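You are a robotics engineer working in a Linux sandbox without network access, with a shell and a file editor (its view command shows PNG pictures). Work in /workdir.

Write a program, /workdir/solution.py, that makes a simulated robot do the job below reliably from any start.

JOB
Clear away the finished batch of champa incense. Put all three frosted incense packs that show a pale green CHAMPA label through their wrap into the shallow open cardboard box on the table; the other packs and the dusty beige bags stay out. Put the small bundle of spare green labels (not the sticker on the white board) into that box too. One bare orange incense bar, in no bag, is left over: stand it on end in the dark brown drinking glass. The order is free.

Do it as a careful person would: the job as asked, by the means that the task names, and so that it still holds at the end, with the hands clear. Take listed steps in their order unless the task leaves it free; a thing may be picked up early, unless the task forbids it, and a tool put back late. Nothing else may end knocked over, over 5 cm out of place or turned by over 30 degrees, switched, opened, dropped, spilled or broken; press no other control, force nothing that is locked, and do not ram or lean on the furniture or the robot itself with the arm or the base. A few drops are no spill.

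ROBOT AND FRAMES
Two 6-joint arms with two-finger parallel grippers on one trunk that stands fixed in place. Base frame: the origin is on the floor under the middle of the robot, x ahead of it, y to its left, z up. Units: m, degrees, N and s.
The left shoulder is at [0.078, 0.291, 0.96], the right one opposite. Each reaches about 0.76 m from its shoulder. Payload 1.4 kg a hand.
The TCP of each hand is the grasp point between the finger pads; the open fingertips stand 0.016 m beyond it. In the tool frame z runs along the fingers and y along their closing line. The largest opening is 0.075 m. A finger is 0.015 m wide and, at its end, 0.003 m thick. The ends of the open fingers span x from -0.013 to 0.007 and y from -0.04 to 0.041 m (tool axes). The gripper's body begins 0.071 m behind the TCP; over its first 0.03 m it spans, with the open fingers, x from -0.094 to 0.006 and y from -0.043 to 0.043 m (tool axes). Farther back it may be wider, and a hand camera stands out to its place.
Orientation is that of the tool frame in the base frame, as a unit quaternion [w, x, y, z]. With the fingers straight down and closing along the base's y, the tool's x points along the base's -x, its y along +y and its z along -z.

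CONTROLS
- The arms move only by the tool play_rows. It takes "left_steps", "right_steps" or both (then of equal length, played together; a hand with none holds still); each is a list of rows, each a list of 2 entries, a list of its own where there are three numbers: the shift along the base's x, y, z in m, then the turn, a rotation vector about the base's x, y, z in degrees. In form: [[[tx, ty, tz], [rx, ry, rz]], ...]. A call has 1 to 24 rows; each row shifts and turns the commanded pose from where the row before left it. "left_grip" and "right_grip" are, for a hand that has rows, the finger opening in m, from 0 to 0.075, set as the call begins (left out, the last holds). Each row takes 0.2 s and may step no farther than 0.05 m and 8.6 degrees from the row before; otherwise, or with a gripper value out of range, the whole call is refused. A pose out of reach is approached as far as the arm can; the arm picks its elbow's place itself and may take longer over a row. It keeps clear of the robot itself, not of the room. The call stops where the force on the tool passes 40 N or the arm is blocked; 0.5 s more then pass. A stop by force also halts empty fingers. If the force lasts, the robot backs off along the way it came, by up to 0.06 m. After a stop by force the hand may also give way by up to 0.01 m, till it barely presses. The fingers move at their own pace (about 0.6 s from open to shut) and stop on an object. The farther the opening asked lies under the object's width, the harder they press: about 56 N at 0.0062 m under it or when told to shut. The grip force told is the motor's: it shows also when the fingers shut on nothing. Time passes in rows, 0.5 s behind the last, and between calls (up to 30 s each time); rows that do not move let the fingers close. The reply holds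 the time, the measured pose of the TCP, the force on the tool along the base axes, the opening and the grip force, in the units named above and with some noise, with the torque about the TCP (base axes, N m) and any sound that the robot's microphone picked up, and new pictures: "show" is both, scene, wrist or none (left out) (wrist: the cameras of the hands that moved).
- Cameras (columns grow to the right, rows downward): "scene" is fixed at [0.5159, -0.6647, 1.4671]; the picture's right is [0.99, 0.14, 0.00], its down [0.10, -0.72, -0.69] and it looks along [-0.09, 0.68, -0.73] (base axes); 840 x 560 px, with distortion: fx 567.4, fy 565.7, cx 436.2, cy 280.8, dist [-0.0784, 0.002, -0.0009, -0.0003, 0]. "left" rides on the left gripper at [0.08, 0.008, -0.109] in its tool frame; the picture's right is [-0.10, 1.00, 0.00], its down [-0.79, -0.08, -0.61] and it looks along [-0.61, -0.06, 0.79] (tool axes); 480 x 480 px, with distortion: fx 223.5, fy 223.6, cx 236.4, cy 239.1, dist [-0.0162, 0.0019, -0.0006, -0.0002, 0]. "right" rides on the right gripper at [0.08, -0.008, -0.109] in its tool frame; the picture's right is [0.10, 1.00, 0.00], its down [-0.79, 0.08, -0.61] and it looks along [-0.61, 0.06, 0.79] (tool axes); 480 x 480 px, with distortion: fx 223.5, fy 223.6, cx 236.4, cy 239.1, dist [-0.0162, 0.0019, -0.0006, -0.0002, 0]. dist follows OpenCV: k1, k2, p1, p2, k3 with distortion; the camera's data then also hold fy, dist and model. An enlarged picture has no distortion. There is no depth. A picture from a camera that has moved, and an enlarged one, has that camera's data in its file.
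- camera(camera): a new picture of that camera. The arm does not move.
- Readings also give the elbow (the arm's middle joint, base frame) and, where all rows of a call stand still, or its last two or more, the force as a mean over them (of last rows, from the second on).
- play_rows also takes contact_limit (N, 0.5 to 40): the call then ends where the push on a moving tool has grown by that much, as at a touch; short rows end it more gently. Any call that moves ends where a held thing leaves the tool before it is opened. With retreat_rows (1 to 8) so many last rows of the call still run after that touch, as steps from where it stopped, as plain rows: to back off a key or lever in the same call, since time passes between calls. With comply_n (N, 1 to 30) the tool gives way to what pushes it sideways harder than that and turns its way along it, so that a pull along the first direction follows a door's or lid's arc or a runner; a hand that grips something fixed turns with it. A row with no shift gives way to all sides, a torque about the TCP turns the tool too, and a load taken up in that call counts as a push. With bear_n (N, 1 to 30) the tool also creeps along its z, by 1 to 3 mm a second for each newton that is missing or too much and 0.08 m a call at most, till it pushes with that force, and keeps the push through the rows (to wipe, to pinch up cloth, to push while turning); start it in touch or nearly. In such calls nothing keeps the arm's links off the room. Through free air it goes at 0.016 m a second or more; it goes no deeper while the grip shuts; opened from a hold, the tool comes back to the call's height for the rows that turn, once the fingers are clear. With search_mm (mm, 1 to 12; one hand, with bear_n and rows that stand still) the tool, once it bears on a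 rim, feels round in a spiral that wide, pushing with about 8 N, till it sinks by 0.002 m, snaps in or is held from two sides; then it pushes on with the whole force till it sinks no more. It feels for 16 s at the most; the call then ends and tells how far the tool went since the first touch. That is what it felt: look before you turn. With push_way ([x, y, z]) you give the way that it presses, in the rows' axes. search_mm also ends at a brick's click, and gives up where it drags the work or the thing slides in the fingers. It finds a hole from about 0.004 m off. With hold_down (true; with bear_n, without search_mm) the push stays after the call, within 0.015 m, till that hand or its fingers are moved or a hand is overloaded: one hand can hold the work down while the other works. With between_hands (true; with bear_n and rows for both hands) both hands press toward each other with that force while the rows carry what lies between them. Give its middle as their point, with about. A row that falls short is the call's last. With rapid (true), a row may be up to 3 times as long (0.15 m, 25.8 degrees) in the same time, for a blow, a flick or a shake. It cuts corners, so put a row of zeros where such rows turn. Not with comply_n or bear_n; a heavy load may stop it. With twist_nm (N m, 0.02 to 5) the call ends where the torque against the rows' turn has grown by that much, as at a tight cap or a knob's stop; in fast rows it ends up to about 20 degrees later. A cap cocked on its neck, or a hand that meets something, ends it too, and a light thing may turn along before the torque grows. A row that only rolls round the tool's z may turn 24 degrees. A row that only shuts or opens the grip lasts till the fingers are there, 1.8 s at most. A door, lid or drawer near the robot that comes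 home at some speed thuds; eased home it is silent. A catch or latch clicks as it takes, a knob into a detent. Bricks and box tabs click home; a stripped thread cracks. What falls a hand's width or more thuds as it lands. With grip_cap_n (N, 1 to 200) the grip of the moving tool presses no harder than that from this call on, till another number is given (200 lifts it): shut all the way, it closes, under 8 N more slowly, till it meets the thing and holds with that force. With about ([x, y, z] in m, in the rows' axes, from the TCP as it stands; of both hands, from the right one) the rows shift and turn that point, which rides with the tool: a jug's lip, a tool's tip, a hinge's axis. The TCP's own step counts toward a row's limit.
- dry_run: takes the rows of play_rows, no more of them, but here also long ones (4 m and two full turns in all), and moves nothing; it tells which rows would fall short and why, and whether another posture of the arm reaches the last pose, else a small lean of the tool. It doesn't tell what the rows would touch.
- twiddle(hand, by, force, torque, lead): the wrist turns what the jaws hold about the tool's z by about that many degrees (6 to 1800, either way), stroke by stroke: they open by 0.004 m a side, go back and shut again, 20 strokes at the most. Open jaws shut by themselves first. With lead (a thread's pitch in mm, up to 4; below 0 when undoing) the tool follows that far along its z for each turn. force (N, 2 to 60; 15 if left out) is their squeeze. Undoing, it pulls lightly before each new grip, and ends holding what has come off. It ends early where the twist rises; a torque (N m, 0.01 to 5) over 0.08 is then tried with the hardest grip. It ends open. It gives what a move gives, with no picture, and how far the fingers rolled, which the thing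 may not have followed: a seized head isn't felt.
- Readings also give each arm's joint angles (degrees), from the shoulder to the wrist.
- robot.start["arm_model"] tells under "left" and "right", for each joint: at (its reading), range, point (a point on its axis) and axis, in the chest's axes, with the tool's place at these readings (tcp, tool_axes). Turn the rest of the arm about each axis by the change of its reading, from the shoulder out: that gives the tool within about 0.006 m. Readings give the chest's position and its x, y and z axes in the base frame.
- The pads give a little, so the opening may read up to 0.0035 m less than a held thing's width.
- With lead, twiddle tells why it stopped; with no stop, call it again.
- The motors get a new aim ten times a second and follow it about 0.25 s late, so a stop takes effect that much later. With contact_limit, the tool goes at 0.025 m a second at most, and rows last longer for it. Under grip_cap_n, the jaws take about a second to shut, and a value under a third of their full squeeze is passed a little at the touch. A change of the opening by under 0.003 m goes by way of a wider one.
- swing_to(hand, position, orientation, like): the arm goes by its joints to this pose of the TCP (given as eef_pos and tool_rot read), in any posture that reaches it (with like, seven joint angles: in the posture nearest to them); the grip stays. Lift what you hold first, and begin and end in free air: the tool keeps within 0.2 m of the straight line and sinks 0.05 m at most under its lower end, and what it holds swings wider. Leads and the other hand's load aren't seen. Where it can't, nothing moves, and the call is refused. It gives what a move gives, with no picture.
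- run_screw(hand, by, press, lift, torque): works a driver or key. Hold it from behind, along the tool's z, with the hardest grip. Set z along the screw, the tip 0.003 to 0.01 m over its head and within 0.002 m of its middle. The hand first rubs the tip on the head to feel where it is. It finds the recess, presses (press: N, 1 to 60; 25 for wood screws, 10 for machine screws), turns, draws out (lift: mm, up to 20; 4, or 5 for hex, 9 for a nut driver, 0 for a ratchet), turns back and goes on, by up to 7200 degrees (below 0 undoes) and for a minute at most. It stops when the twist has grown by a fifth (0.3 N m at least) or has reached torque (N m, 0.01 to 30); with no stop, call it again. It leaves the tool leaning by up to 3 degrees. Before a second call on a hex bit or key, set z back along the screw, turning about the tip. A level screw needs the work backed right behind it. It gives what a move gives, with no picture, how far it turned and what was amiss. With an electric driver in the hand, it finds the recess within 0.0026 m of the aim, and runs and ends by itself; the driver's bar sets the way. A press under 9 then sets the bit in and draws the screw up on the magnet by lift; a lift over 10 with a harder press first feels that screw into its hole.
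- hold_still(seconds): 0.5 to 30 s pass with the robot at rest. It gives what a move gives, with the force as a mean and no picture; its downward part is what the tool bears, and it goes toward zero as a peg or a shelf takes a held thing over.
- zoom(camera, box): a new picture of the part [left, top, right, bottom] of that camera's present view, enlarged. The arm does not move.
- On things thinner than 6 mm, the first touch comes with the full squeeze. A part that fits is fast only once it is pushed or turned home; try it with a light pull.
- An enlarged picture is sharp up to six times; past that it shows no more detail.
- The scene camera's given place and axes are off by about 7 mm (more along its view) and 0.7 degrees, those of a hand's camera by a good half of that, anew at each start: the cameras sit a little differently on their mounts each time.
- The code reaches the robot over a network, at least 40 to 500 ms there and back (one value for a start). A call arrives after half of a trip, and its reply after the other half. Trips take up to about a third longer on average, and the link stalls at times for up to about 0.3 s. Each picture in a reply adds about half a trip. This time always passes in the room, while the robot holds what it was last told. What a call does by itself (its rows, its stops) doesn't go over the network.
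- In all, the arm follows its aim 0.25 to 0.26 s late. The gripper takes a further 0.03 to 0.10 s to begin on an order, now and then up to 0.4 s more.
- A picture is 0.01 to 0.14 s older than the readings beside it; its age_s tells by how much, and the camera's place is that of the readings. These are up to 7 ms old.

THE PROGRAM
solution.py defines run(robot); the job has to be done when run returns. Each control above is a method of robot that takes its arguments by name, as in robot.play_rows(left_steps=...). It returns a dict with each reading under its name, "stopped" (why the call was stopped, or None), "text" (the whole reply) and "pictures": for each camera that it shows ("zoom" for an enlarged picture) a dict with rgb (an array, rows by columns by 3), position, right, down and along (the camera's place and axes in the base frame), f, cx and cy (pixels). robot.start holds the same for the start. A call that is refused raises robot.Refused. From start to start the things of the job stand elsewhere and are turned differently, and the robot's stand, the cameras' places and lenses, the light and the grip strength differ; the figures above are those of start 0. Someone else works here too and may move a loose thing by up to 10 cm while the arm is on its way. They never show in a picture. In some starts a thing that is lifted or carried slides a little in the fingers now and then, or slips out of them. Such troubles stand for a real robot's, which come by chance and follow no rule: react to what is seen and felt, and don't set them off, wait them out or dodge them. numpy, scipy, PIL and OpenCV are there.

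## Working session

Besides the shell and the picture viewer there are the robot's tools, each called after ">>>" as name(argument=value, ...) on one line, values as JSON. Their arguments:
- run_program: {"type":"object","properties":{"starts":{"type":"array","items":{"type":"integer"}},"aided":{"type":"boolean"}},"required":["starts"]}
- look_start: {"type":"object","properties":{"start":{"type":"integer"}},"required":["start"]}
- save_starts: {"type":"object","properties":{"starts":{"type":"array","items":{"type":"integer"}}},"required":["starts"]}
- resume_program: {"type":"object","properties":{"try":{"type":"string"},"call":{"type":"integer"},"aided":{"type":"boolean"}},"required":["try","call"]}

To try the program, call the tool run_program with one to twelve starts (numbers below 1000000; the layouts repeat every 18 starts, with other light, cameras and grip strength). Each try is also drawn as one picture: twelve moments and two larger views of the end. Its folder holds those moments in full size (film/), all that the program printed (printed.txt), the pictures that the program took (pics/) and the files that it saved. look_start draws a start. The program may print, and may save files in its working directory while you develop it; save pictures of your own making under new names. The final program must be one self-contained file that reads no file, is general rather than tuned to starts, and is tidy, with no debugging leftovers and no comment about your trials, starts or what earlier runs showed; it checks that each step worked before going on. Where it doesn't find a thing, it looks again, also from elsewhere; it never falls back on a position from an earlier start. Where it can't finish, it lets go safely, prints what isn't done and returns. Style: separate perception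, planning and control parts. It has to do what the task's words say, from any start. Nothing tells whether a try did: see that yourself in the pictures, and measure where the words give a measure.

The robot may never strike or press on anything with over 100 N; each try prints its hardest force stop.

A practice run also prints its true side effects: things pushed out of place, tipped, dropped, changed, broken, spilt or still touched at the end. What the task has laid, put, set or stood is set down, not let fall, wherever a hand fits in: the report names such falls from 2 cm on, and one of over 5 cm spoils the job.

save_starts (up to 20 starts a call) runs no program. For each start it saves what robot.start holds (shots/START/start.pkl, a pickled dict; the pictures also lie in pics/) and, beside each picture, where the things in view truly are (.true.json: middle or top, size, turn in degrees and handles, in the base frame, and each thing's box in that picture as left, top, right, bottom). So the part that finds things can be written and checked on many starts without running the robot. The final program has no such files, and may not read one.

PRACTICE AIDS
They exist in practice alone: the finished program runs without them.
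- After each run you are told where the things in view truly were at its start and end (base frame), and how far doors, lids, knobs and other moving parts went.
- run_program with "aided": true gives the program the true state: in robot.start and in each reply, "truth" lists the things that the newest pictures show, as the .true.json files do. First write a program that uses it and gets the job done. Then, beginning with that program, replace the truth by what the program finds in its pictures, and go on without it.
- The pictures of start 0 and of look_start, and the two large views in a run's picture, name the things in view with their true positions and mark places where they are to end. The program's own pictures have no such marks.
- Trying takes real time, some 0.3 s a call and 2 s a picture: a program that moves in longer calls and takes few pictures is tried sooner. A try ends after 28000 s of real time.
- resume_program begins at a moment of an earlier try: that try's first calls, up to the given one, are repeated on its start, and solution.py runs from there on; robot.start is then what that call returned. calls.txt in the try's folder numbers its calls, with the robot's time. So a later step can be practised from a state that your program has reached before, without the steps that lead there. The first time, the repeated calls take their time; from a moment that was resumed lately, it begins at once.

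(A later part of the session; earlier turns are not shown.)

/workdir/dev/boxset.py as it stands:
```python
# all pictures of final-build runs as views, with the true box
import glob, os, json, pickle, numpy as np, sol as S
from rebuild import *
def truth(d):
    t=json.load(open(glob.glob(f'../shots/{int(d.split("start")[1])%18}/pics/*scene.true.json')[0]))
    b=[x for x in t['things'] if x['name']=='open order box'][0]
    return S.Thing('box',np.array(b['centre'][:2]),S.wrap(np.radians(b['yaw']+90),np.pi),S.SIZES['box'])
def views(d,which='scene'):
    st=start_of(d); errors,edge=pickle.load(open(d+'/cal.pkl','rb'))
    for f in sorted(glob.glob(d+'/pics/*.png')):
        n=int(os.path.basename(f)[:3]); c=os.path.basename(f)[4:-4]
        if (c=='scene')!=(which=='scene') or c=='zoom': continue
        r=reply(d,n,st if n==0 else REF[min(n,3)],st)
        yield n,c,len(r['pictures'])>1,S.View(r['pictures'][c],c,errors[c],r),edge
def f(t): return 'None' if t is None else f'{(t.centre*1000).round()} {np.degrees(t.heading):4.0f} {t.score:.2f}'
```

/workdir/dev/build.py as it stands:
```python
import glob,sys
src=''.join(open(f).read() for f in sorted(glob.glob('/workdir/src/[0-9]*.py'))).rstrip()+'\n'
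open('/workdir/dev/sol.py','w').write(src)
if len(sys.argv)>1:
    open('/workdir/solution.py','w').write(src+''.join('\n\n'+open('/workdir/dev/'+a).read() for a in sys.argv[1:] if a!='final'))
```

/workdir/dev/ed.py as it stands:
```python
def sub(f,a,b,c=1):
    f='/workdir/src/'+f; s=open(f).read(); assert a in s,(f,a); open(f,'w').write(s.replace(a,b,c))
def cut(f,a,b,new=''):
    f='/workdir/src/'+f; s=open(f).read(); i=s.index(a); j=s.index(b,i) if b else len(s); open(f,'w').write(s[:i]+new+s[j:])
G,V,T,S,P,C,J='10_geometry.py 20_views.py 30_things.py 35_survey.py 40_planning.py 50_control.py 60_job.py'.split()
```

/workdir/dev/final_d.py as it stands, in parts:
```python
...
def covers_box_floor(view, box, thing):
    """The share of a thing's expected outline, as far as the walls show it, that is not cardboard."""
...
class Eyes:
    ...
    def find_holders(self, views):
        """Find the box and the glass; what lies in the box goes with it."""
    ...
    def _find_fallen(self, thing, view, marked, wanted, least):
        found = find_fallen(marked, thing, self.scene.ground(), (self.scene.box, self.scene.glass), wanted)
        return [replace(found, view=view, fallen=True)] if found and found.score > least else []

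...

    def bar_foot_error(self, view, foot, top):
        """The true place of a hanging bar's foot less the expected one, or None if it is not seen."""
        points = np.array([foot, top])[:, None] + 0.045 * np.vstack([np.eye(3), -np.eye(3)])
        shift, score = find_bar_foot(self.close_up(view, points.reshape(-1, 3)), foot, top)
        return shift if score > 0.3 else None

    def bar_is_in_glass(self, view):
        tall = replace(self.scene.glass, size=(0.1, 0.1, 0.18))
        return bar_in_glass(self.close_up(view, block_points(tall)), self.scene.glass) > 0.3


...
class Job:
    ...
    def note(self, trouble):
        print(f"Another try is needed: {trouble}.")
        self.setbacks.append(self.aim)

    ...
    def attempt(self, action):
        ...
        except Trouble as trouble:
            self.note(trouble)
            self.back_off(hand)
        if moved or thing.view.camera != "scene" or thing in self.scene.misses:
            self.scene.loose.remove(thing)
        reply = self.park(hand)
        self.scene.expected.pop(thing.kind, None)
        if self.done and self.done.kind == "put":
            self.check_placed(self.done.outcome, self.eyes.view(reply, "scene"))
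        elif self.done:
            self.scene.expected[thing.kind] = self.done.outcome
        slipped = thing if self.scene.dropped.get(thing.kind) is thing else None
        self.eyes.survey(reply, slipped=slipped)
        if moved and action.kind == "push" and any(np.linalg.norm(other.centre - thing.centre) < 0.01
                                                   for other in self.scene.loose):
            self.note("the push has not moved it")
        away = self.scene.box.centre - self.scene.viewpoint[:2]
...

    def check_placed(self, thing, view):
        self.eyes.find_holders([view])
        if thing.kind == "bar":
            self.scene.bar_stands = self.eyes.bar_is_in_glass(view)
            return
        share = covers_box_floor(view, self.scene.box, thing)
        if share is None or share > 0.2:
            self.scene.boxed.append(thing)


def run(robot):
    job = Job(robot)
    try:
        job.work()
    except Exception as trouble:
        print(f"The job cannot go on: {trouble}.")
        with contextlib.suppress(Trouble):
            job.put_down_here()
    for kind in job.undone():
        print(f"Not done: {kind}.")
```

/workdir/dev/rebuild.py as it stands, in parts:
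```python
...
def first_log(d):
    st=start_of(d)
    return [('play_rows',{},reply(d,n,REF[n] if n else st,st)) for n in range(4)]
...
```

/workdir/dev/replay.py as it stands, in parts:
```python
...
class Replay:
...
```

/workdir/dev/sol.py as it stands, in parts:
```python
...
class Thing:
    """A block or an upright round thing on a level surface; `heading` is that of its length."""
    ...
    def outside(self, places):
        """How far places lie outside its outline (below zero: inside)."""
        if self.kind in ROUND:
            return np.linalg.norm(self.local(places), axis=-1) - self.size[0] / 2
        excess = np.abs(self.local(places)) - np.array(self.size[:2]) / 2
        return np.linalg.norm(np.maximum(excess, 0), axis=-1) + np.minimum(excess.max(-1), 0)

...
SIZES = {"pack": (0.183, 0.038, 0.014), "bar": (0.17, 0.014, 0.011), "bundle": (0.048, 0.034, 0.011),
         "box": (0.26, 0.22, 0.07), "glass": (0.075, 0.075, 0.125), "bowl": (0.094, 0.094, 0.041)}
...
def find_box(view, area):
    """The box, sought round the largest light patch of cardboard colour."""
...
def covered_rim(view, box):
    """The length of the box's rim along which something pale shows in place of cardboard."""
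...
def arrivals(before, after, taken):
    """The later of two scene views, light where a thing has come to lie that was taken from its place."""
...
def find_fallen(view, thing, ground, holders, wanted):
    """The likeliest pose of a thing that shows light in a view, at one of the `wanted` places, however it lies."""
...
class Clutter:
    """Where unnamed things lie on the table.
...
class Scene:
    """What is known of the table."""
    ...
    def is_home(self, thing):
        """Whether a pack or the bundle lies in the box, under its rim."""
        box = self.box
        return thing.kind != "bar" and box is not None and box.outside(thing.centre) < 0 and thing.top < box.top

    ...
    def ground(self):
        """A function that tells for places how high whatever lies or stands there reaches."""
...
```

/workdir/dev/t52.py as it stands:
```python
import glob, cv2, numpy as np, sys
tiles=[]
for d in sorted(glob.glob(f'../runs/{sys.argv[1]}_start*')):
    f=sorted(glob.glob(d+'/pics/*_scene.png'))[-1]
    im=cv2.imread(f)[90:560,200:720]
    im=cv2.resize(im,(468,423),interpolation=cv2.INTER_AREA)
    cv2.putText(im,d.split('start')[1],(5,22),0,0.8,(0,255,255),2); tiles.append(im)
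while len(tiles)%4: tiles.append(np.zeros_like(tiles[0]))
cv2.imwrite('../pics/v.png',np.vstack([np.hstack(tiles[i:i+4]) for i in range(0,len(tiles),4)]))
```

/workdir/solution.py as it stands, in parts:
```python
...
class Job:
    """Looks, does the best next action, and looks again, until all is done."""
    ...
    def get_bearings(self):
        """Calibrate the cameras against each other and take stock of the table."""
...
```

View /workdir/pics/v.png

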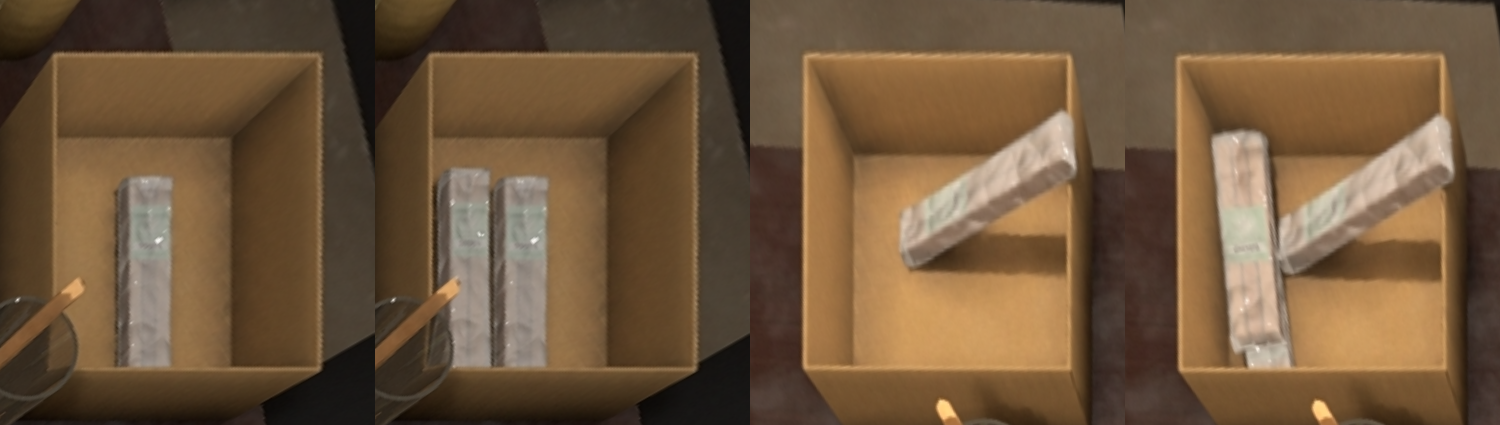

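```bash
cd /workdir/dev; cat > t65.py <<'E'
from boxset import *
import sys
for d in sorted(glob.glob('../runs/02[45]_start*'))[int(sys.argv[1])::2]:
    out=[]; last=None; lastn=0
    for n,c,arm,v,edge in views(d):
        if not arm and (n==3 or n-lastn>3):
            b=S.find_box(v,(edge,0.8,-0.45,0.4))
            if last and b:
                sc=S.Scene(edge,S.Clutter(edge),v,box=b); sc.clutter.taken[:]=False
                t=S.Thing('pack',np.array([0.4,0.2]),0.0,S.SIZES['pack'])
                r=S.find_fallen(S.arrivals(last,v,t),t,sc.ground(),(b,),lambda p:b.outside(p)<0.0)
                if r and r.score>0.2: out.append(f'{n}:{r.score:.2f}/{np.degrees(r.tilt):.0f}{"" if sc.is_home(r) else "!!"}')
            last=v
        lastn=n
    print(d[-3:],' '.join(out),flush=True)
E
python t65.py 0 > o0.txt & python t65.py 1 > o1.txt; wait; cat o0.txt o1.txt
```

```text
183 82:0.46/0 111:0.45/0 141:0.49/0
186 74:0.72/0 105:0.80/0 133:0.60/0 151:0.46/0
203 93:0.51/0 122:0.64/0 136:0.42/0
198 23:0.72/0 99:0.66/0 127:0.47/0 157:0.30/0
200 25:0.28/40!! 41:0.44/0 85:0.45/0 116:0.38/0 133:0.35/40!!
202 60:0.61/0 88:0.76/22!! 116:0.47/0
206 56:0.47/0 73:0.58/0 101:0.29/0 116:0.26/26!!
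208 55:0.43/0 89:0.53/0 109:0.44/0
221 76:0.83/0 108:0.65/0 145:0.43/0
184 59:0.52/0 90:0.63/0 117:0.53/0
188 54:0.57/0 91:0.48/0 103:0.51/0 116:0.28/24!!
205 55:0.56/0 73:0.50/0 88:0.60/0 110:0.24/-48!!
199 61:0.84/0 93:0.78/0 108:0.35/0 120:0.31/0
201 83:0.49/0 111:0.51/0 139:0.49/0
204 81:0.48/22!! 102:0.45/0
207 23:0.50/0 104:0.61/0 132:0.39/0
209 58:0.46/0 93:0.45/0 146:0.35/0 171:0.27/26!!
223 60:0.64/0 90:0.55/0 124:0.44/0 149:0.37/0
```

```bash
cd /workdir/dev; python - <<'E'
from ed import *
sub(S,'''    def bar_foot_error(self''','''    def leans_on_rim(self, pack, view):
        """Whether a pack that was carried off since the overview now lies with an end on the box's rim."""
        scene = self.scene
        if covered_rim(view, scene.box) < covered_rim(scene.overview, scene.box) + 0.02:
            return False
        news = arrivals(scene.overview, view, pack)
        found = self._find_fallen(pack, view, news, lambda places: scene.box.outside(places) < 0, 0.3)
        return not all(map(scene.is_home, found))

    def bar_foot_error(self''')
sub(J,'self.check_placed(self.done.outcome, self','self.check_placed(self.done, self')
cut(J,'    def check_placed','def run(','''    def check_placed(self, action, view):
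        thing = action.thing
        self.eyes.find_holders([view])
        if thing.kind == "bar":
            self.scene.bar_stands = self.eyes.bar_is_in_glass(view)
        elif thing.kind == "pack" and self.eyes.leans_on_rim(thing, view):
            self.scene.dropped[thing.kind] = thing
            self.note("it has come to rest on the box's rim")
        else:
            share = covers_box_floor(view, self.scene.box, action.outcome)
            if share is None or share > 0.2:
                self.scene.boxed.append(action.outcome)


''')
E
python build.py final; awk 'length>120{print FILENAME": "FNR}' ../solution.py; python -m pyflakes ../solution.py; cat fake.py | head -60; time python fake.py 22 25; diff final_d.py ../solution.py
```

```text
# dry test of the logic on recorded survey pictures (no physics)
import sys,pickle,glob,os,numpy as np
from scipy.spatial.transform import Rotation as Rot
os.chdir('/tmp'); sys.path.insert(0,'/workdir'); import solution as S
L=pickle.load(open(glob.glob(f'/workdir/runs/00[67]_start{sys.argv[1]}/log.pkl')[0],'rb'))
class R:
    Refused=KeyError; start=L[0][1]; n=0
    def __init__(s): s.p={h:S.read_pose(s.start,h) for h in S.HANDS}; s.w={h:0.075 for h in S.HANDS}
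    def play_rows(s,show='none',**k):
        s.n+=1; r=dict(L[min(s.n,2)][1]); r['pictures']={**L[1][1]['pictures'],**L[2][1]['pictures']}
        if s.n>int(sys.argv[2]): raise SystemExit
        for h in S.HANDS:
            for t,v in k.get(h+'_steps',[]):
                assert np.linalg.norm(t)<=0.05 and np.linalg.norm(v)<=8.6,(t,v); s.p[h]=(s.p[h][0]+t,S.turn(np.radians(v))@s.p[h][1])
            if h+'_grip' in k: s.w[h]=k[h+'_grip'] or (0.013 if s.n<11 else 0.035)
            if s.n>2: r[h+'_eef_pos']=s.p[h][0].tolist(); r[h+'_tool_rot']=np.roll(Rot.from_matrix(s.p[h][1]).as_quat(),1).tolist(); r[h+'_grip_width']=s.w[h]
        return r
    def zoom(s,camera,box): return {'pictures':{'zoom':L[2][1]['pictures']['scene']}}
S.Job.FIRST_LOOKS=S.Job.FIRST_LOOKS[:1]; S.run(R())
Another try is needed: the push has not moved it.
599,607c599,606
< def box_score(strips, size):
<     """A thin light line of cardboard all round."""
<     parts = []
<     for axis, sign in itertools.product((0, 1), (-1, 1)):
<         middle = size[axis] / 2 - 0.002
<         for piece in pieces(size[1 - axis] / 2 - 0.01, 3):
<             def line(offset):
<                 band = (sign * (middle + offset),) * 2
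<                 return strips.mean("rim", *((band, piece) if axis == 0 else (piece, band)))
---
> def rim_score(strips, size, axis, sign):
>     """A thin light line of cardboard along one side of a rectangle."""
>     def line(piece, offset):
>         band = (sign * (size[axis] / 2 + offset),) * 2
>         return strips.mean("rim", *((band, piece) if axis == 0 else (piece, band)))
> 
>     return average([np.fmax(line(piece, -0.001), line(piece, 0.001)) - np.fmin(line(piece, -0.008), line(piece, 0.008))
>                     for piece in pieces(size[1 - axis] / 2 - 0.008, 3)], 0.1)
609,610c608,613
<             parts.append(np.fmax(line(-0.001), line(0.001)) - np.fmin(line(-0.008), line(0.008)))
<     return average(parts, 0.25)
---
> 
> def box_score(strips, size):
>     """A rim all round, whose faintest side counts most; it may look a little larger or smaller than it is."""
>     sides = np.array([[rim_score(strips, np.array(size) - 2 * inset, axis, sign) for axis in (0, 1) for sign in (-1, 1)]
>                       for inset in (0.0015, 0.003, 0.0045, 0.006)])
>     return (sides.mean(1) + sides.min(1)).max(0) / 2
654c657
<           "box": Model(box_score, 0.07, 0.003, 2 * DEG, 0.4, 0.5),
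---
>           "box": Model(box_score, 0.07, 0.003, 2 * DEG, 0.34, 0.37),
874a878,887
> def covered_rim(view, box):
>     """The length of the box's rim along which something pale shows in place of cardboard."""
>     sides = zip(box.corners(), np.roll(box.corners(), 1, 0))
>     rim = np.vstack([between(first, second, 120) for first, second in sides])
>     band = box.centre + np.linspace(0.93, 1.0, 8)[:, None, None] * (rim - box.centre)
>     rgb, seen = view.sample(at_height(band, box.top))
>     tints = (log_colour(rgb[..., 0]) - log_colour(rgb[..., 2])).max(0)
>     return 2 * sum(box.size[:2]) * np.mean(seen.all(0) & (tints < 0.7 * np.median(tints)))
> 
> 
1287a1301,1309
>     def leans_on_rim(self, pack, view):
>         """Whether a pack that was carried off since the overview now lies with an end on the box's rim."""
>         scene = self.scene
>         if covered_rim(view, scene.box) < covered_rim(scene.overview, scene.box) + 0.02:
>             return False
>         news = arrivals(scene.overview, view, pack)
>         found = self._find_fallen(pack, view, news, lambda places: scene.box.outside(places) < 0, 0.3)
>         return not all(map(scene.is_home, found))
> 
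2011c2033
<             self.check_placed(self.done.outcome, self.eyes.view(reply, "scene"))
---
>             self.check_placed(self.done, self.eyes.view(reply, "scene"))
2157c2179,2180
<     def check_placed(self, thing, view):
---
>     def check_placed(self, action, view):
>         thing = action.thing
2161,2164c2184,2190
<             return
<         share = covers_box_floor(view, self.scene.box, thing)
<         if share is None or share > 0.2:
<             self.scene.boxed.append(thing)
---
>         elif thing.kind == "pack" and self.eyes.leans_on_rim(thing, view):
>             self.scene.dropped[thing.kind] = thing
>             self.note("it has come to rest on the box's rim")
>         else:
>             share = covers_box_floor(view, self.scene.box, action.outcome)
>             if share is None or share > 0.2:
>                 self.scene.boxed.append(action.outcome)
python3.13: No module named pyflakes

real	1m8.315s
user	1m7.604s
sys	0m1.223s
```

```bash
cd /workdir/dev; python - <<'E'
from boxset import *
d='../runs/025_start204'
job=S.Job(Replay(first_log(d))); job.get_bearings(); sc=job.scene; print('box',f(sc.box),'true',f(truth(d)))
V={n:v for n,c,arm,v,edge in views(d) if n in (58,81,102)}
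p=[t for t in sc.loose if t.kind=='pack'][0]
sc.overview=V[58]; print(job.eyes.leans_on_rim(p,V[81])); sc.overview=V[81]; print(job.eyes.leans_on_rim(p,V[102]))
E
cp ../solution.py final_e.py; rm -rf src_026; cp -r ../src src_026
```

```text
box [ 387. -180.]    4 0.59 true [ 378. -183.]    4 1.00
True
False
```

>>> run_program(starts=[210,211,212,213,214,215,216,217,218,219,220,222])

```text
start 210: the program ran to its end; ended at 411 s after 144 calls; force stops 0; side effects: none; picture: runs/026_start210/film.png
truly, at the start (base frame, m): incense bar middle [0.396, 0.025, 0.755], turned -115.0 degrees; tumbler top [0.673, -0.054, 0.754], turned -27.0 degrees; incense pack middle [0.478, 0.115, 0.757], turned -96.0 degrees; order box top [0.443, -0.171, 0.754], turned -88.0 degrees; incense pack middle [0.486, 0.151, 0.758], turned -97.0 degrees; bundle of champa labels middle [0.616, 0.063, 0.755], turned 44.0 degrees; incense pack middle [0.472, 0.192, 0.757], turned -97.0 degrees; tape strip middle [0.3, 0.035, 0.75], turned -90.0 degrees; open order box middle [0.443, -0.171, 0.785], turned -88.0 degrees; incense pack middle [0.465, 0.263, 0.757], turned -107.0 degrees; label slip middle [0.529, 0.065, 0.751]; incense pack middle [0.469, 0.302, 0.763], turned -106.0 degrees; incense pack middle [0.465, 0.342, 0.761], turned -106.0 degrees
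truly, at the end (base frame, m): incense bar middle [0.683, -0.052, 0.839], turned 73.0 degrees; tumbler top [0.673, -0.054, 0.754], turned -27.0 degrees; incense pack middle [0.446, -0.199, 0.761], turned -88.0 degrees; order box top [0.443, -0.171, 0.754], turned -88.0 degrees; incense pack middle [0.453, -0.15, 0.762], turned -83.0 degrees; bundle of champa labels middle [0.379, -0.154, 0.776], turned -15.0 degrees; incense pack middle [0.447, -0.179, 0.776], turned 137.0 degrees; packing tape roll middle [0.437, -0.471, 0.774], turned -90.0 degrees; new cellophane bag middle [0.449, 0.427, 0.755]; sealed bundle of cellophane bags middle [0.454, 0.421, 0.752]; incense pack middle [0.465, 0.342, 0.761], turned -106.0 degrees; incense pack middle [0.469, 0.302, 0.763], turned -106.0 degrees; incense pack middle [0.465, 0.264, 0.757], turned -107.0 degrees; open order box middle [0.443, -0.171, 0.785], turned -88.0 degrees; new cellophane bag middle [0.488, -0.675, 0.75]; mobile phone middle [0.575, -0.565, 0.754], turned -82.0 degrees

start 211: the program ran to its end; ended at 275 s after 102 calls; force stops 0; side effects: none; picture: runs/026_start211/film.png
truly, at the start (base frame, m): incense bar middle [0.371, 0.032, 0.755], turned -90.0 degrees; tumbler top [0.597, -0.093, 0.754], turned 38.0 degrees; incense pack middle [0.428, 0.115, 0.757], turned -96.0 degrees; order box top [0.413, -0.128, 0.754], turned 4.0 degrees; incense pack middle [0.436, 0.152, 0.758], turned -97.0 degrees; bundle of champa labels middle [0.555, 0.046, 0.755], turned -71.0 degrees; incense pack middle [0.422, 0.192, 0.757], turned -97.0 degrees; tape strip middle [0.25, -0.021, 0.75], turned -84.0 degrees; open order box middle [0.413, -0.128, 0.785], turned 4.0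 degrees; incense pack middle [0.415, 0.263, 0.757], turned -107.0 degrees; label slip middle [0.479, 0.065, 0.751]; incense pack middle [0.419, 0.302, 0.763], turned -106.0 degrees; incense pack middle [0.415, 0.342, 0.761], turned -106.0 degrees; sealed bundle of cellophane bags middle [0.404, 0.421, 0.752]; new cellophane bag middle [0.399, 0.427, 0.755]; dark brown glass tumbler middle [0.597, -0.093, 0.813], turned 38.0 degrees
truly, at the end (base frame, m): incense bar middle [0.602, -0.094, 0.839], turned 100.0 degrees; incense pack middle [0.383, -0.117, 0.761], turned -176.0 degrees; order box top [0.413, -0.128, 0.754], turned 4.0 degrees; incense pack middle [0.412, -0.136, 0.775], turned 44.0 degrees; bundle of champa labels middle [0.387, -0.102, 0.789], turned -98.0 degrees; incense pack middle [0.445, -0.114, 0.761], turned -179.0 degrees; packing tape roll middle [0.387, -0.471, 0.774], turned -90.0 degrees; new cellophane bag middle [0.399, 0.427, 0.755]; sealed bundle of cellophane bags middle [0.404, 0.421, 0.752]; crumpled empty bag middle [0.398, 0.553, 0.762]; incense pack middle [0.415, 0.342, 0.761], turned -106.0 degrees; incense pack middle [0.419, 0.302, 0.763], turned -106.0 degrees; crumpled empty bag middle [0.459, 0.482, 0.757]; incense pack middle [0.415, 0.263, 0.757], turned -107.0 degrees; new cellophane bag middle [0.438, -0.675, 0.75]; mobile phone middle [0.525, -0.565, 0.754], turned -82.0 degrees

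start 212: the program ran to its end; ended at 371 s after 123 calls; force stops 0; side effects: none; picture: runs/026_start212/film.png
truly, at the start (base frame, m): incense bar middle [0.368, 0.106, 0.755], turned -91.0 degrees; incense pack middle [0.428, 0.165, 0.757], turned -96.0 degrees; order box top [0.44, -0.144, 0.754], turned 180.0 degrees; incense pack middle [0.436, 0.201, 0.758], turned -97.0 degrees; bundle of champa labels middle [0.52, 0.038, 0.755], turned -98.0 degrees; incense pack middle [0.422, 0.242, 0.757], turned -97.0 degrees; tape strip middle [0.25, 0.085, 0.75], turned -90.0 degrees; tape strip middle [0.25, 0.029, 0.75], turned -84.0 degrees; open order box middle [0.44, -0.144, 0.785], turned 180.0 degrees; incense pack middle [0.415, 0.313, 0.757], turned -107.0 degrees; label slip middle [0.479, 0.115, 0.75]; incense pack middle [0.419, 0.352, 0.763], turned -106.0 degrees; incense pack middle [0.415, 0.392, 0.761], turned -106.0 degrees; dark brown glass tumbler middle [0.615, -0.016, 0.813], turned -80.0 degrees; small steel bowl middle [0.61, 0.288, 0.77], turned -90.0 degrees; sealed bundle of cellophane bags middle [0.404, 0.471, 0.752]
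truly, at the end (base frame, m): incense bar middle [0.619, -0.022, 0.839], turned -146.0 degrees; incense pack middle [0.419, -0.123, 0.761], turned -180.0 degrees; order box top [0.44, -0.144, 0.754], turned 180.0 degrees; incense pack middle [0.473, -0.145, 0.762], turned -179.0 degrees; bundle of champa labels middle [0.471, -0.078, 0.776], turned -89.0 degrees; incense pack middle [0.436, -0.129, 0.776], turned -149.0 degrees; packing tape roll middle [0.387, -0.421, 0.774], turned -90.0 degrees; new cellophane bag middle [0.399, 0.477, 0.755]; sealed bundle of cellophane bags middle [0.404, 0.471, 0.752]; incense pack middle [0.415, 0.392, 0.761], turned -106.0 degrees; incense pack middle [0.419, 0.352, 0.763], turned -106.0 degrees; incense pack middle [0.417, 0.315, 0.757], turned -107.0 degrees; crumpled empty bag middle [0.398, 0.602, 0.762]; crumpled empty bag middle [0.459, 0.532, 0.757]; new cellophane bag middle [0.438, -0.625, 0.75]; mobile phone middle [0.525, -0.515, 0.754], turned -82.0 degrees

start 213: the program ran to its end; ended at 466 s after 158 calls; force stops 0; side effects: none; picture: runs/026_start213/film.png
truly, at the start (base frame, m): incense bar middle [0.495, 0.011, 0.755], turned 82.0 degrees; tumbler top [0.677, -0.083, 0.754], turned -152.0 degrees; incense pack middle [0.478, 0.115, 0.757], turned -96.0 degrees; order box top [0.406, -0.238, 0.754], turned -11.0 degrees; incense pack middle [0.486, 0.151, 0.758], turned -97.0 degrees; bundle of champa labels middle [0.659, 0.144, 0.755], turned 24.0 degrees; incense pack middle [0.472, 0.192, 0.757], turned -97.0 degrees; open order box middle [0.406, -0.238, 0.785], turned -11.0 degrees; tape strip middle [0.3, 0.035, 0.75], turned -90.0 degrees; tape strip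 middle [0.3, -0.021, 0.75], turned -84.0 degrees; incense pack middle [0.465, 0.263, 0.757], turned -107.0 degrees; incense pack middle [0.469, 0.302, 0.763], turned -106.0 degrees; label slip middle [0.529, 0.065, 0.751]; incense pack middle [0.465, 0.342, 0.761], turned -106.0 degrees; sealed bundle of cellophane bags middle [0.454, 0.421, 0.752]; new cellophane bag middle [0.449, 0.427, 0.755]
truly, at the end (base frame, m): incense bar middle [0.69, -0.077, 0.839], turned -41.0 degrees; tumbler top [0.677, -0.083, 0.754], turned -152.0 degrees; incense pack middle [0.439, -0.239, 0.761], turned 169.0 degrees; order box top [0.406, -0.238, 0.754], turned -11.0 degrees; incense pack middle [0.37, -0.245, 0.762], turned 171.0 degrees; bundle of champa labels middle [0.361, -0.304, 0.776], turned -131.0 degrees; incense pack middle [0.405, -0.235, 0.776], turned 30.0 degrees; packing tape roll middle [0.437, -0.471, 0.774], turned -90.0 degrees; new cellophane bag middle [0.449, 0.427, 0.755]; sealed bundle of cellophane bags middle [0.454, 0.421, 0.752]; incense pack middle [0.465, 0.342, 0.761], turned -106.0 degrees; open order box middle [0.406, -0.238, 0.785], turned -11.0 degrees; incense pack middle [0.469, 0.302, 0.763], turned -106.0 degrees; crumpled empty bag middle [0.509, 0.482, 0.757]; incense pack middle [0.465, 0.264, 0.757], turned -107.0 degrees; new cellophane bag middle [0.488, -0.675, 0.75]
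Another try is needed: the fingers have not got down beside it.

start 214: the program ran to its end; ended at 455 s after 151 calls; force stops 0; side effects: pack champa tipped; picture: runs/026_start214/film.png
truly, at the start (base frame, m): incense bar middle [0.406, 0.079, 0.755], turned 94.0 degrees; tumbler top [0.638, -0.094, 0.754], turned 174.0 degrees; incense pack middle [0.428, 0.165, 0.757], turned -96.0 degrees; order box top [0.445, -0.099, 0.754], turned 11.0 degrees; incense pack middle [0.436, 0.201, 0.758], turned -97.0 degrees; bundle of champa labels middle [0.582, 0.188, 0.755], turned -35.0 degrees; incense pack middle [0.422, 0.242, 0.757], turned -97.0 degrees; tape strip middle [0.25, 0.029, 0.75], turned -84.0 degrees; tape strip middle [0.25, 0.085, 0.75], turned -90.0 degrees; open order box middle [0.445, -0.099, 0.785], turned 11.0 degrees; incense pack middle [0.415, 0.313, 0.757], turned -107.0 degrees; label slip middle [0.479, 0.115, 0.751]; incense pack middle [0.419, 0.352, 0.763], turned -106.0 degrees; incense pack middle [0.415, 0.392, 0.761], turned -106.0 degrees; dark brown glass tumbler middle [0.638, -0.094, 0.813], turned 174.0 degrees; packing tape roll middle [0.387, -0.421, 0.774], turned -90.0 degrees
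truly, at the end (base frame, m): incense bar middle [0.648, -0.083, 0.839], turned 97.0 degrees; tumbler top [0.638, -0.094, 0.754], turned 174.0 degrees; incense pack middle [0.416, -0.094, 0.761], turned -169.0 degrees; order box top [0.446, -0.1, 0.754], turned 11.0 degrees; incense pack middle [0.48, -0.079, 0.771], turned -171.0 degrees; bundle of champa labels middle [0.477, -0.029, 0.794], turned -163.0 degrees; incense pack middle [0.41, -0.107, 0.778], turned -134.0 degrees; packing tape roll middle [0.387, -0.421, 0.774], turned -90.0 degrees; incense pack middle [0.415, 0.392, 0.761], turned -106.0 degrees; sealed bundle of cellophane bags middle [0.404, 0.471, 0.752]; incense pack middle [0.419, 0.352, 0.763], turned -106.0 degrees; incense pack middle [0.415, 0.313, 0.757], turned -107.0 degrees; new cellophane bag middle [0.438, -0.625, 0.75]; mobile phone middle [0.525, -0.515, 0.754], turned -82.0 degrees; new cellophane bag middle [0.438, -0.705, 0.75]
Another try is needed: it has slipped from the fingers.
Another try is needed: it has slipped from the fingers.

start 215: the program ran to its end; ended at 359 s after 123 calls; force stops 0; side effects: none; picture: runs/026_start215/film.png
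truly, at the start (base frame, m): incense bar middle [0.375, 0.012, 0.755], turned -110.0 degrees; tumbler top [0.63, -0.128, 0.754], turned -55.0 degrees; incense pack middle [0.428, 0.115, 0.757], turned -96.0 degrees; order box top [0.395, -0.252, 0.754], turned -99.0 degrees; incense pack middle [0.436, 0.151, 0.758], turned -97.0 degrees; bundle of champa labels middle [0.566, 0.065, 0.755], turned 66.0 degrees; incense pack middle [0.422, 0.192, 0.757], turned -97.0 degrees; tape strip middle [0.25, 0.035, 0.75], turned -90.0 degrees; open order box middle [0.395, -0.252, 0.785], turned -99.0 degrees; tape strip middle [0.25, -0.021, 0.75], turned -84.0 degrees; incense pack middle [0.415, 0.263, 0.757], turned -107.0 degrees; label slip middle [0.479, 0.065, 0.751]; incense pack middle [0.419, 0.302, 0.763], turned -106.0 degrees; incense pack middle [0.415, 0.342, 0.761], turned -106.0 degrees; dark brown glass tumbler middle [0.63, -0.128, 0.813], turned -55.0 degrees; packing tape roll middle [0.387, -0.471, 0.774], turned -90.0 degrees
truly, at the end (base frame, m): incense bar middle [0.642, -0.117, 0.839], turned 75.0 degrees; tumbler top [0.63, -0.128, 0.754], turned -55.0 degrees; incense pack middle [0.384, -0.216, 0.761], turned -99.0 degrees; order box top [0.395, -0.252, 0.754], turned -99.0 degrees; incense pack middle [0.389, -0.283, 0.762], turned 80.0 degrees; bundle of champa labels middle [0.327, -0.204, 0.773], turned -56.0 degrees; incense pack middle [0.384, -0.251, 0.776], turned 120.0 degrees; packing tape roll middle [0.387, -0.471, 0.774], turned -90.0 degrees; new cellophane bag middle [0.399, 0.427, 0.755]; sealed bundle of cellophane bags middle [0.404, 0.421, 0.752]; incense pack middle [0.415, 0.342, 0.761], turned -106.0 degrees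; incense pack middle [0.419, 0.302, 0.763], turned -106.0 degrees; open order box middle [0.395, -0.252, 0.785], turned -99.0 degrees; incense pack middle [0.415, 0.263, 0.757], turned -107.0 degrees; new cellophane bag middle [0.438, -0.675, 0.75]; mobile phone middle [0.525, -0.565, 0.754], turned -82.0 degrees

start 216: the program ran to its end; ended at 403 s after 140 calls; force stops 0; side effects: none; picture: runs/026_start216/film.png
truly, at the start (base frame, m): incense bar middle [0.47, 0.02, 0.755], turned -90.0 degrees; tumbler top [0.627, -0.043, 0.754], turned -157.0 degrees; incense pack middle [0.362, 0.083, 0.757], turned 84.0 degrees; order box top [0.414, -0.216, 0.754], turned -19.0 degrees; incense pack middle [0.486, 0.151, 0.758], turned -97.0 degrees; bundle of champa labels middle [0.686, 0.141, 0.755], turned 19.0 degrees; incense pack middle [0.472, 0.192, 0.757], turned -97.0 degrees; open order box middle [0.414, -0.216, 0.785], turned -19.0 degrees; incense pack middle [0.465, 0.263, 0.757], turned -107.0 degrees; label slip middle [0.529, 0.065, 0.751]; incense pack middle [0.469, 0.302, 0.763], turned -106.0 degrees; incense pack middle [0.465, 0.342, 0.761], turned -106.0 degrees; dark brown glass tumbler middle [0.627, -0.043, 0.813], turned -157.0 degrees
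truly, at the end (base frame, m): incense bar middle [0.633, -0.042, 0.839], turned 92.0 degrees; tumbler top [0.627, -0.043, 0.754], turned -157.0 degrees; incense pack middle [0.444, -0.225, 0.761], turned 160.0 degrees; order box top [0.414, -0.216, 0.754], turned -19.0 degrees; incense pack middle [0.382, -0.201, 0.762], turned 159.0 degrees; bundle of champa labels middle [0.415, -0.221, 0.788], turned -35.0 degrees; incense pack middle [0.414, -0.232, 0.776], turned 21.0 degrees; packing tape roll middle [0.437, -0.471, 0.774], turned -90.0 degrees; new cellophane bag middle [0.449, 0.427, 0.755]; sealed bundle of cellophane bags middle [0.454, 0.421, 0.752]; incense pack middle [0.465, 0.342, 0.761], turned -106.0 degrees; open order box middle [0.414, -0.216, 0.785], turned -19.0 degrees; incense pack middle [0.469, 0.302, 0.763], turned -106.0 degrees; crumpled empty bag middle [0.509, 0.482, 0.757]; incense pack middle [0.465, 0.263, 0.757], turned -107.0 degrees; new cellophane bag middle [0.488, -0.675, 0.75]

start 217: the program ran to its end; ended at 270 s after 95 calls; force stops 0; side effects: none; picture: runs/026_start217/film.png
truly, at the start (base frame, m): incense bar middle [0.382, 0.004, 0.755], turned 78.0 degrees; tumbler top [0.61, -0.081, 0.754], turned 108.0 degrees; incense pack middle [0.428, 0.115, 0.757], turned -96.0 degrees; order box top [0.38, -0.164, 0.754], turned 97.0 degrees; incense pack middle [0.436, 0.151, 0.758], turned -97.0 degrees; bundle of champa labels middle [0.624, 0.135, 0.755], turned 121.0 degrees; incense pack middle [0.422, 0.192, 0.757], turned -97.0 degrees; tape strip middle [0.25, -0.021, 0.75], turned -84.0 degrees; tape strip middle [0.25, 0.035, 0.75], turned -90.0 degrees; open order box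 middle [0.38, -0.164, 0.785], turned 97.0 degrees; incense pack middle [0.415, 0.263, 0.757], turned -107.0 degrees; label slip middle [0.479, 0.065, 0.751]; incense pack middle [0.419, 0.302, 0.763], turned -106.0 degrees; incense pack middle [0.415, 0.342, 0.761], turned -106.0 degrees; dark brown glass tumbler middle [0.61, -0.081, 0.813], turned 108.0 degrees; sealed bundle of cellophane bags middle [0.404, 0.421, 0.752]
truly, at the end (base frame, m): incense bar middle [0.597, -0.084, 0.837], turned -100.0 degrees; tumbler top [0.61, -0.081, 0.754], turned 108.0 degrees; incense pack middle [0.364, -0.197, 0.761], turned -83.0 degrees; order box top [0.38, -0.164, 0.754], turned 97.0 degrees; incense pack middle [0.381, -0.135, 0.762], turned 96.0 degrees; bundle of champa labels middle [0.455, -0.141, 0.776], turned 22.0 degrees; incense pack middle [0.372, -0.169, 0.776], turned -123.0 degrees; packing tape roll middle [0.387, -0.471, 0.774], turned -90.0 degrees; new cellophane bag middle [0.399, 0.427, 0.755]; sealed bundle of cellophane bags middle [0.404, 0.421, 0.752]; crumpled empty bag middle [0.398, 0.552, 0.762]; incense pack middle [0.415, 0.342, 0.761], turned -106.0 degrees; incense pack middle [0.419, 0.302, 0.763], turned -106.0 degrees; crumpled empty bag middle [0.459, 0.482, 0.757]; incense pack middle [0.415, 0.263, 0.757], turned -107.0 degrees; open order box middle [0.38, -0.164, 0.785], turned 97.0 degrees

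start 218: the program ran to its end; ended at 349 s after 120 calls; force stops 0; side effects: none; picture: runs/026_start218/film.png
truly, at the start (base frame, m): incense bar middle [0.376, 0.066, 0.755], turned 102.0 degrees; tumbler top [0.562, -0.054, 0.754], turned 102.0 degrees; incense pack middle [0.333, 0.128, 0.757], turned 91.0 degrees; order box top [0.357, -0.158, 0.754], turned 166.0 degrees; incense pack middle [0.436, 0.202, 0.758], turned -97.0 degrees; bundle of champa labels middle [0.598, 0.204, 0.755], turned 106.0 degrees; incense pack middle [0.422, 0.242, 0.757], turned -97.0 degrees; open order box middle [0.357, -0.158, 0.785], turned 166.0 degrees; tape strip middle [0.25, 0.085, 0.75], turned -90.0 degrees; tape strip middle [0.25, 0.029, 0.75], turned -84.0 degrees; label slip middle [0.479, 0.115, 0.751]; incense pack middle [0.415, 0.313, 0.757], turned -107.0 degrees; incense pack middle [0.419, 0.352, 0.763], turned -106.0 degrees; dark brown glass tumbler middle [0.562, -0.054, 0.813], turned 102.0 degrees; incense pack middle [0.415, 0.392, 0.761], turned -106.0 degrees; packing tape roll middle [0.387, -0.421, 0.774], turned -90.0 degrees
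truly, at the end (base frame, m): incense bar middle [0.572, -0.064, 0.839], turned 26.0 degrees; tumbler top [0.562, -0.054, 0.754], turned 102.0 degrees; incense pack middle [0.384, -0.171, 0.761], turned 166.0 degrees; order box top [0.357, -0.158, 0.754], turned 166.0 degrees; incense pack middle [0.334, -0.149, 0.762], turned 167.0 degrees; bundle of champa labels middle [0.318, -0.193, 0.776], turned 47.0 degrees; incense pack middle [0.369, -0.163, 0.776], turned 28.0 degrees; packing tape roll middle [0.387, -0.421, 0.774], turned -90.0 degrees; new cellophane bag middle [0.399, 0.477, 0.755]; sealed bundle of cellophane bags middle [0.404, 0.471, 0.752]; incense pack middle [0.415, 0.392, 0.761], turned -106.0 degrees; incense pack middle [0.419, 0.352, 0.763], turned -106.0 degrees; crumpled empty bag middle [0.398, 0.603, 0.762]; incense pack middle [0.415, 0.313, 0.757], turned -107.0 degrees; crumpled empty bag middle [0.459, 0.532, 0.757]; new cellophane bag middle [0.438, -0.625, 0.75]

start 219: the program ran to its end; ended at 582 s after 180 calls; force stops 0; side effects: none; picture: runs/026_start219/film.png
truly, at the start (base frame, m): incense bar middle [0.503, 0.063, 0.755], turned -85.0 degrees; tumbler top [0.686, -0.047, 0.754], turned 85.0 degrees; incense pack middle [0.478, 0.165, 0.757], turned -96.0 degrees; order box top [0.402, -0.206, 0.754], turned 89.0 degrees; incense pack middle [0.486, 0.201, 0.758], turned -97.0 degrees; bundle of champa labels middle [0.655, 0.187, 0.755], turned -20.0 degrees; incense pack middle [0.472, 0.242, 0.757], turned -97.0 degrees; open order box middle [0.402, -0.206, 0.785], turned 89.0 degrees; incense pack middle [0.465, 0.313, 0.757], turned -107.0 degrees; label slip middle [0.529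, 0.115, 0.751]; incense pack middle [0.469, 0.352, 0.763], turned -106.0 degrees; incense pack middle [0.465, 0.392, 0.761], turned -106.0 degrees; sealed bundle of cellophane bags middle [0.454, 0.471, 0.752]; packing tape roll middle [0.437, -0.421, 0.774], turned -90.0 degrees; new cellophane bag middle [0.449, 0.477, 0.755]
truly, at the end (base frame, m): incense bar middle [0.696, -0.045, 0.839], turned 89.0 degrees; tumbler top [0.686, -0.047, 0.754], turned 85.0 degrees; incense pack middle [0.404, -0.238, 0.761], turned 90.0 degrees; order box top [0.402, -0.206, 0.754], turned 89.0 degrees; incense pack middle [0.403, -0.231, 0.775], turned 50.0 degrees; bundle of champa labels middle [0.379, -0.215, 0.789], turned -162.0 degrees; incense pack middle [0.407, -0.168, 0.761], turned 88.0 degrees; packing tape roll middle [0.437, -0.421, 0.774], turned -90.0 degrees; new cellophane bag middle [0.449, 0.477, 0.755]; sealed bundle of cellophane bags middle [0.454, 0.471, 0.752]; incense pack middle [0.465, 0.392, 0.761], turned -106.0 degrees; incense pack middle [0.469, 0.352, 0.763], turned -106.0 degrees; crumpled empty bag middle [0.448, 0.602, 0.762]; incense pack middle [0.465, 0.313, 0.757], turned -107.0 degrees; open order box middle [0.402, -0.206, 0.785], turned 89.0 degrees; crumpled empty bag middle [0.509, 0.532, 0.757]
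Another try is needed: it is not where it was seen.

start 220: the program ran to its end; ended at 385 s after 127 calls; force stops 0; side effects: none; picture: runs/026_start220/film.png
truly, at the start (base frame, m): incense bar middle [0.34, 0.086, 0.755], turned 92.0 degrees; tumbler top [0.546, -0.064, 0.754], turned 3.0 degrees; incense pack middle [0.378, 0.165, 0.757], turned -96.0 degrees; order box top [0.356, -0.154, 0.754], turned 175.0 degrees; incense pack middle [0.386, 0.201, 0.758], turned -97.0 degrees; bundle of champa labels middle [0.592, 0.182, 0.755], turned 80.0 degrees; incense pack middle [0.372, 0.242, 0.757], turned -97.0 degrees; open order box middle [0.356, -0.154, 0.785], turned 175.0 degrees; tape strip middle [0.2, 0.085, 0.75], turned -90.0 degrees; tape strip middle [0.2, 0.029, 0.75], turned -84.0 degrees; incense pack middle [0.365, 0.313, 0.757], turned -107.0 degrees; label slip middle [0.429, 0.115, 0.75]; incense pack middle [0.369, 0.352, 0.763], turned -106.0 degrees; incense pack middle [0.365, 0.392, 0.761], turned -106.0 degrees; dark brown glass tumbler middle [0.546, -0.064, 0.813], turned 3.0 degrees; small steel bowl middle [0.56, 0.288, 0.77], turned -90.0 degrees
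truly, at the end (base frame, m): incense bar middle [0.551, -0.074, 0.839], turned 26.0 degrees; tumbler top [0.546, -0.064, 0.754], turned 3.0 degrees; incense pack middle [0.331, -0.146, 0.761], turned 176.0 degrees; order box top [0.354, -0.154, 0.754], turned 175.0 degrees; incense pack middle [0.351, -0.165, 0.775], turned -145.0 degrees; bundle of champa labels middle [0.388, -0.119, 0.773], turned 40.0 degrees; incense pack middle [0.395, -0.159, 0.761], turned -3.0 degrees; packing tape roll middle [0.337, -0.421, 0.774], turned -90.0 degrees; new cellophane bag middle [0.349, 0.477, 0.755]; sealed bundle of cellophane bags middle [0.354, 0.471, 0.752]; incense pack middle [0.365, 0.392, 0.761], turned -106.0 degrees; incense pack middle [0.369, 0.352, 0.763], turned -106.0 degrees; crumpled empty bag middle [0.348, 0.602, 0.762]; incense pack middle [0.365, 0.313, 0.757], turned -107.0 degrees; crumpled empty bag middle [0.409, 0.532, 0.757]; new cellophane bag middle [0.388, -0.625, 0.75]

start 222: the program ran to its end; ended at 520 s after 158 calls; force stops 0; side effects: none; picture: runs/026_start222/film.png
truly, at the start (base frame, m): incense bar middle [0.444, 0.031, 0.755], turned -88.0 degrees; tumbler top [0.629, -0.105, 0.754], turned -87.0 degrees; incense pack middle [0.428, 0.115, 0.757], turned -96.0 degrees; order box top [0.378, -0.183, 0.754], turned 94.0 degrees; incense pack middle [0.436, 0.151, 0.758], turned -97.0 degrees; bundle of champa labels middle [0.663, 0.123, 0.755], turned 109.0 degrees; incense pack middle [0.422, 0.192, 0.757], turned -97.0 degrees; open order box middle [0.378, -0.183, 0.785], turned 94.0 degrees; tape strip middle [0.25, 0.035, 0.75], turned -90.0 degrees; tape strip middle [0.25,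 -0.021, 0.75], turned -84.0 degrees; incense pack middle [0.415, 0.263, 0.757], turned -107.0 degrees; label slip middle [0.479, 0.065, 0.751]; incense pack middle [0.419, 0.302, 0.763], turned -106.0 degrees; dark brown glass tumbler middle [0.629, -0.105, 0.813], turned -87.0 degrees; incense pack middle [0.415, 0.342, 0.761], turned -106.0 degrees; packing tape roll middle [0.387, -0.471, 0.774], turned -90.0 degrees
truly, at the end (base frame, m): incense bar middle [0.639, -0.109, 0.839], turned 50.0 degrees; tumbler top [0.629, -0.105, 0.754], turned -87.0 degrees; incense pack middle [0.363, -0.152, 0.761], turned 94.0 degrees; order box top [0.378, -0.183, 0.754], turned 94.0 degrees; incense pack middle [0.378, -0.215, 0.762], turned 93.0 degrees; bundle of champa labels middle [0.355, -0.153, 0.787], turned -5.0 degrees; incense pack middle [0.376, -0.184, 0.776], turned -124.0 degrees; packing tape roll middle [0.387, -0.471, 0.774], turned -90.0 degrees; new cellophane bag middle [0.399, 0.427, 0.755]; sealed bundle of cellophane bags middle [0.404, 0.421, 0.752]; crumpled empty bag middle [0.398, 0.552, 0.762]; incense pack middle [0.415, 0.342, 0.761], turned -106.0 degrees; crumpled empty bag middle [0.459, 0.482, 0.757]; incense pack middle [0.419, 0.302, 0.763], turned -106.0 degrees; incense pack middle [0.415, 0.263, 0.757], turned -107.0 degrees; open order box middle [0.378, -0.183, 0.785], turned 94.0 degrees
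Another try is needed: it is not where it was seen.
```

```bash
cd /workdir/dev; python t52.py 026; ls ../runs/026_start214/pics/*.png | xargs -n1 basename | grep -v zoom | sed 's/.png//' | tr '\n' ' '
```

```text
000_left 000_right 000_scene 001_left 001_right 002_left 002_right 003_scene 010_right 010_scene 011_right 011_scene 018_right 018_scene 024_scene 026_right 026_scene 027_right 027_scene 033_right 033_scene 035_scene 042_scene 044_left 044_scene 045_left 045_scene 052_scene 058_left 058_scene 059_left 059_scene 064_left 064_scene 072_scene 077_left 077_scene 078_left 078_scene 083_left 083_scene 088_scene 094_right 094_scene 095_right 095_scene 103_scene 104_left 104_scene 105_left 105_scene 110_left 110_scene 112_scene 113_right 113_scene 114_right 114_scene 121_right 121_scene 126_scene 127_left 127_scene 128_left 128_scene 133_left 133_scene 141_scene 142_left 142_scene 143_left 143_scene 150_left 150_scene 158_scene 
```

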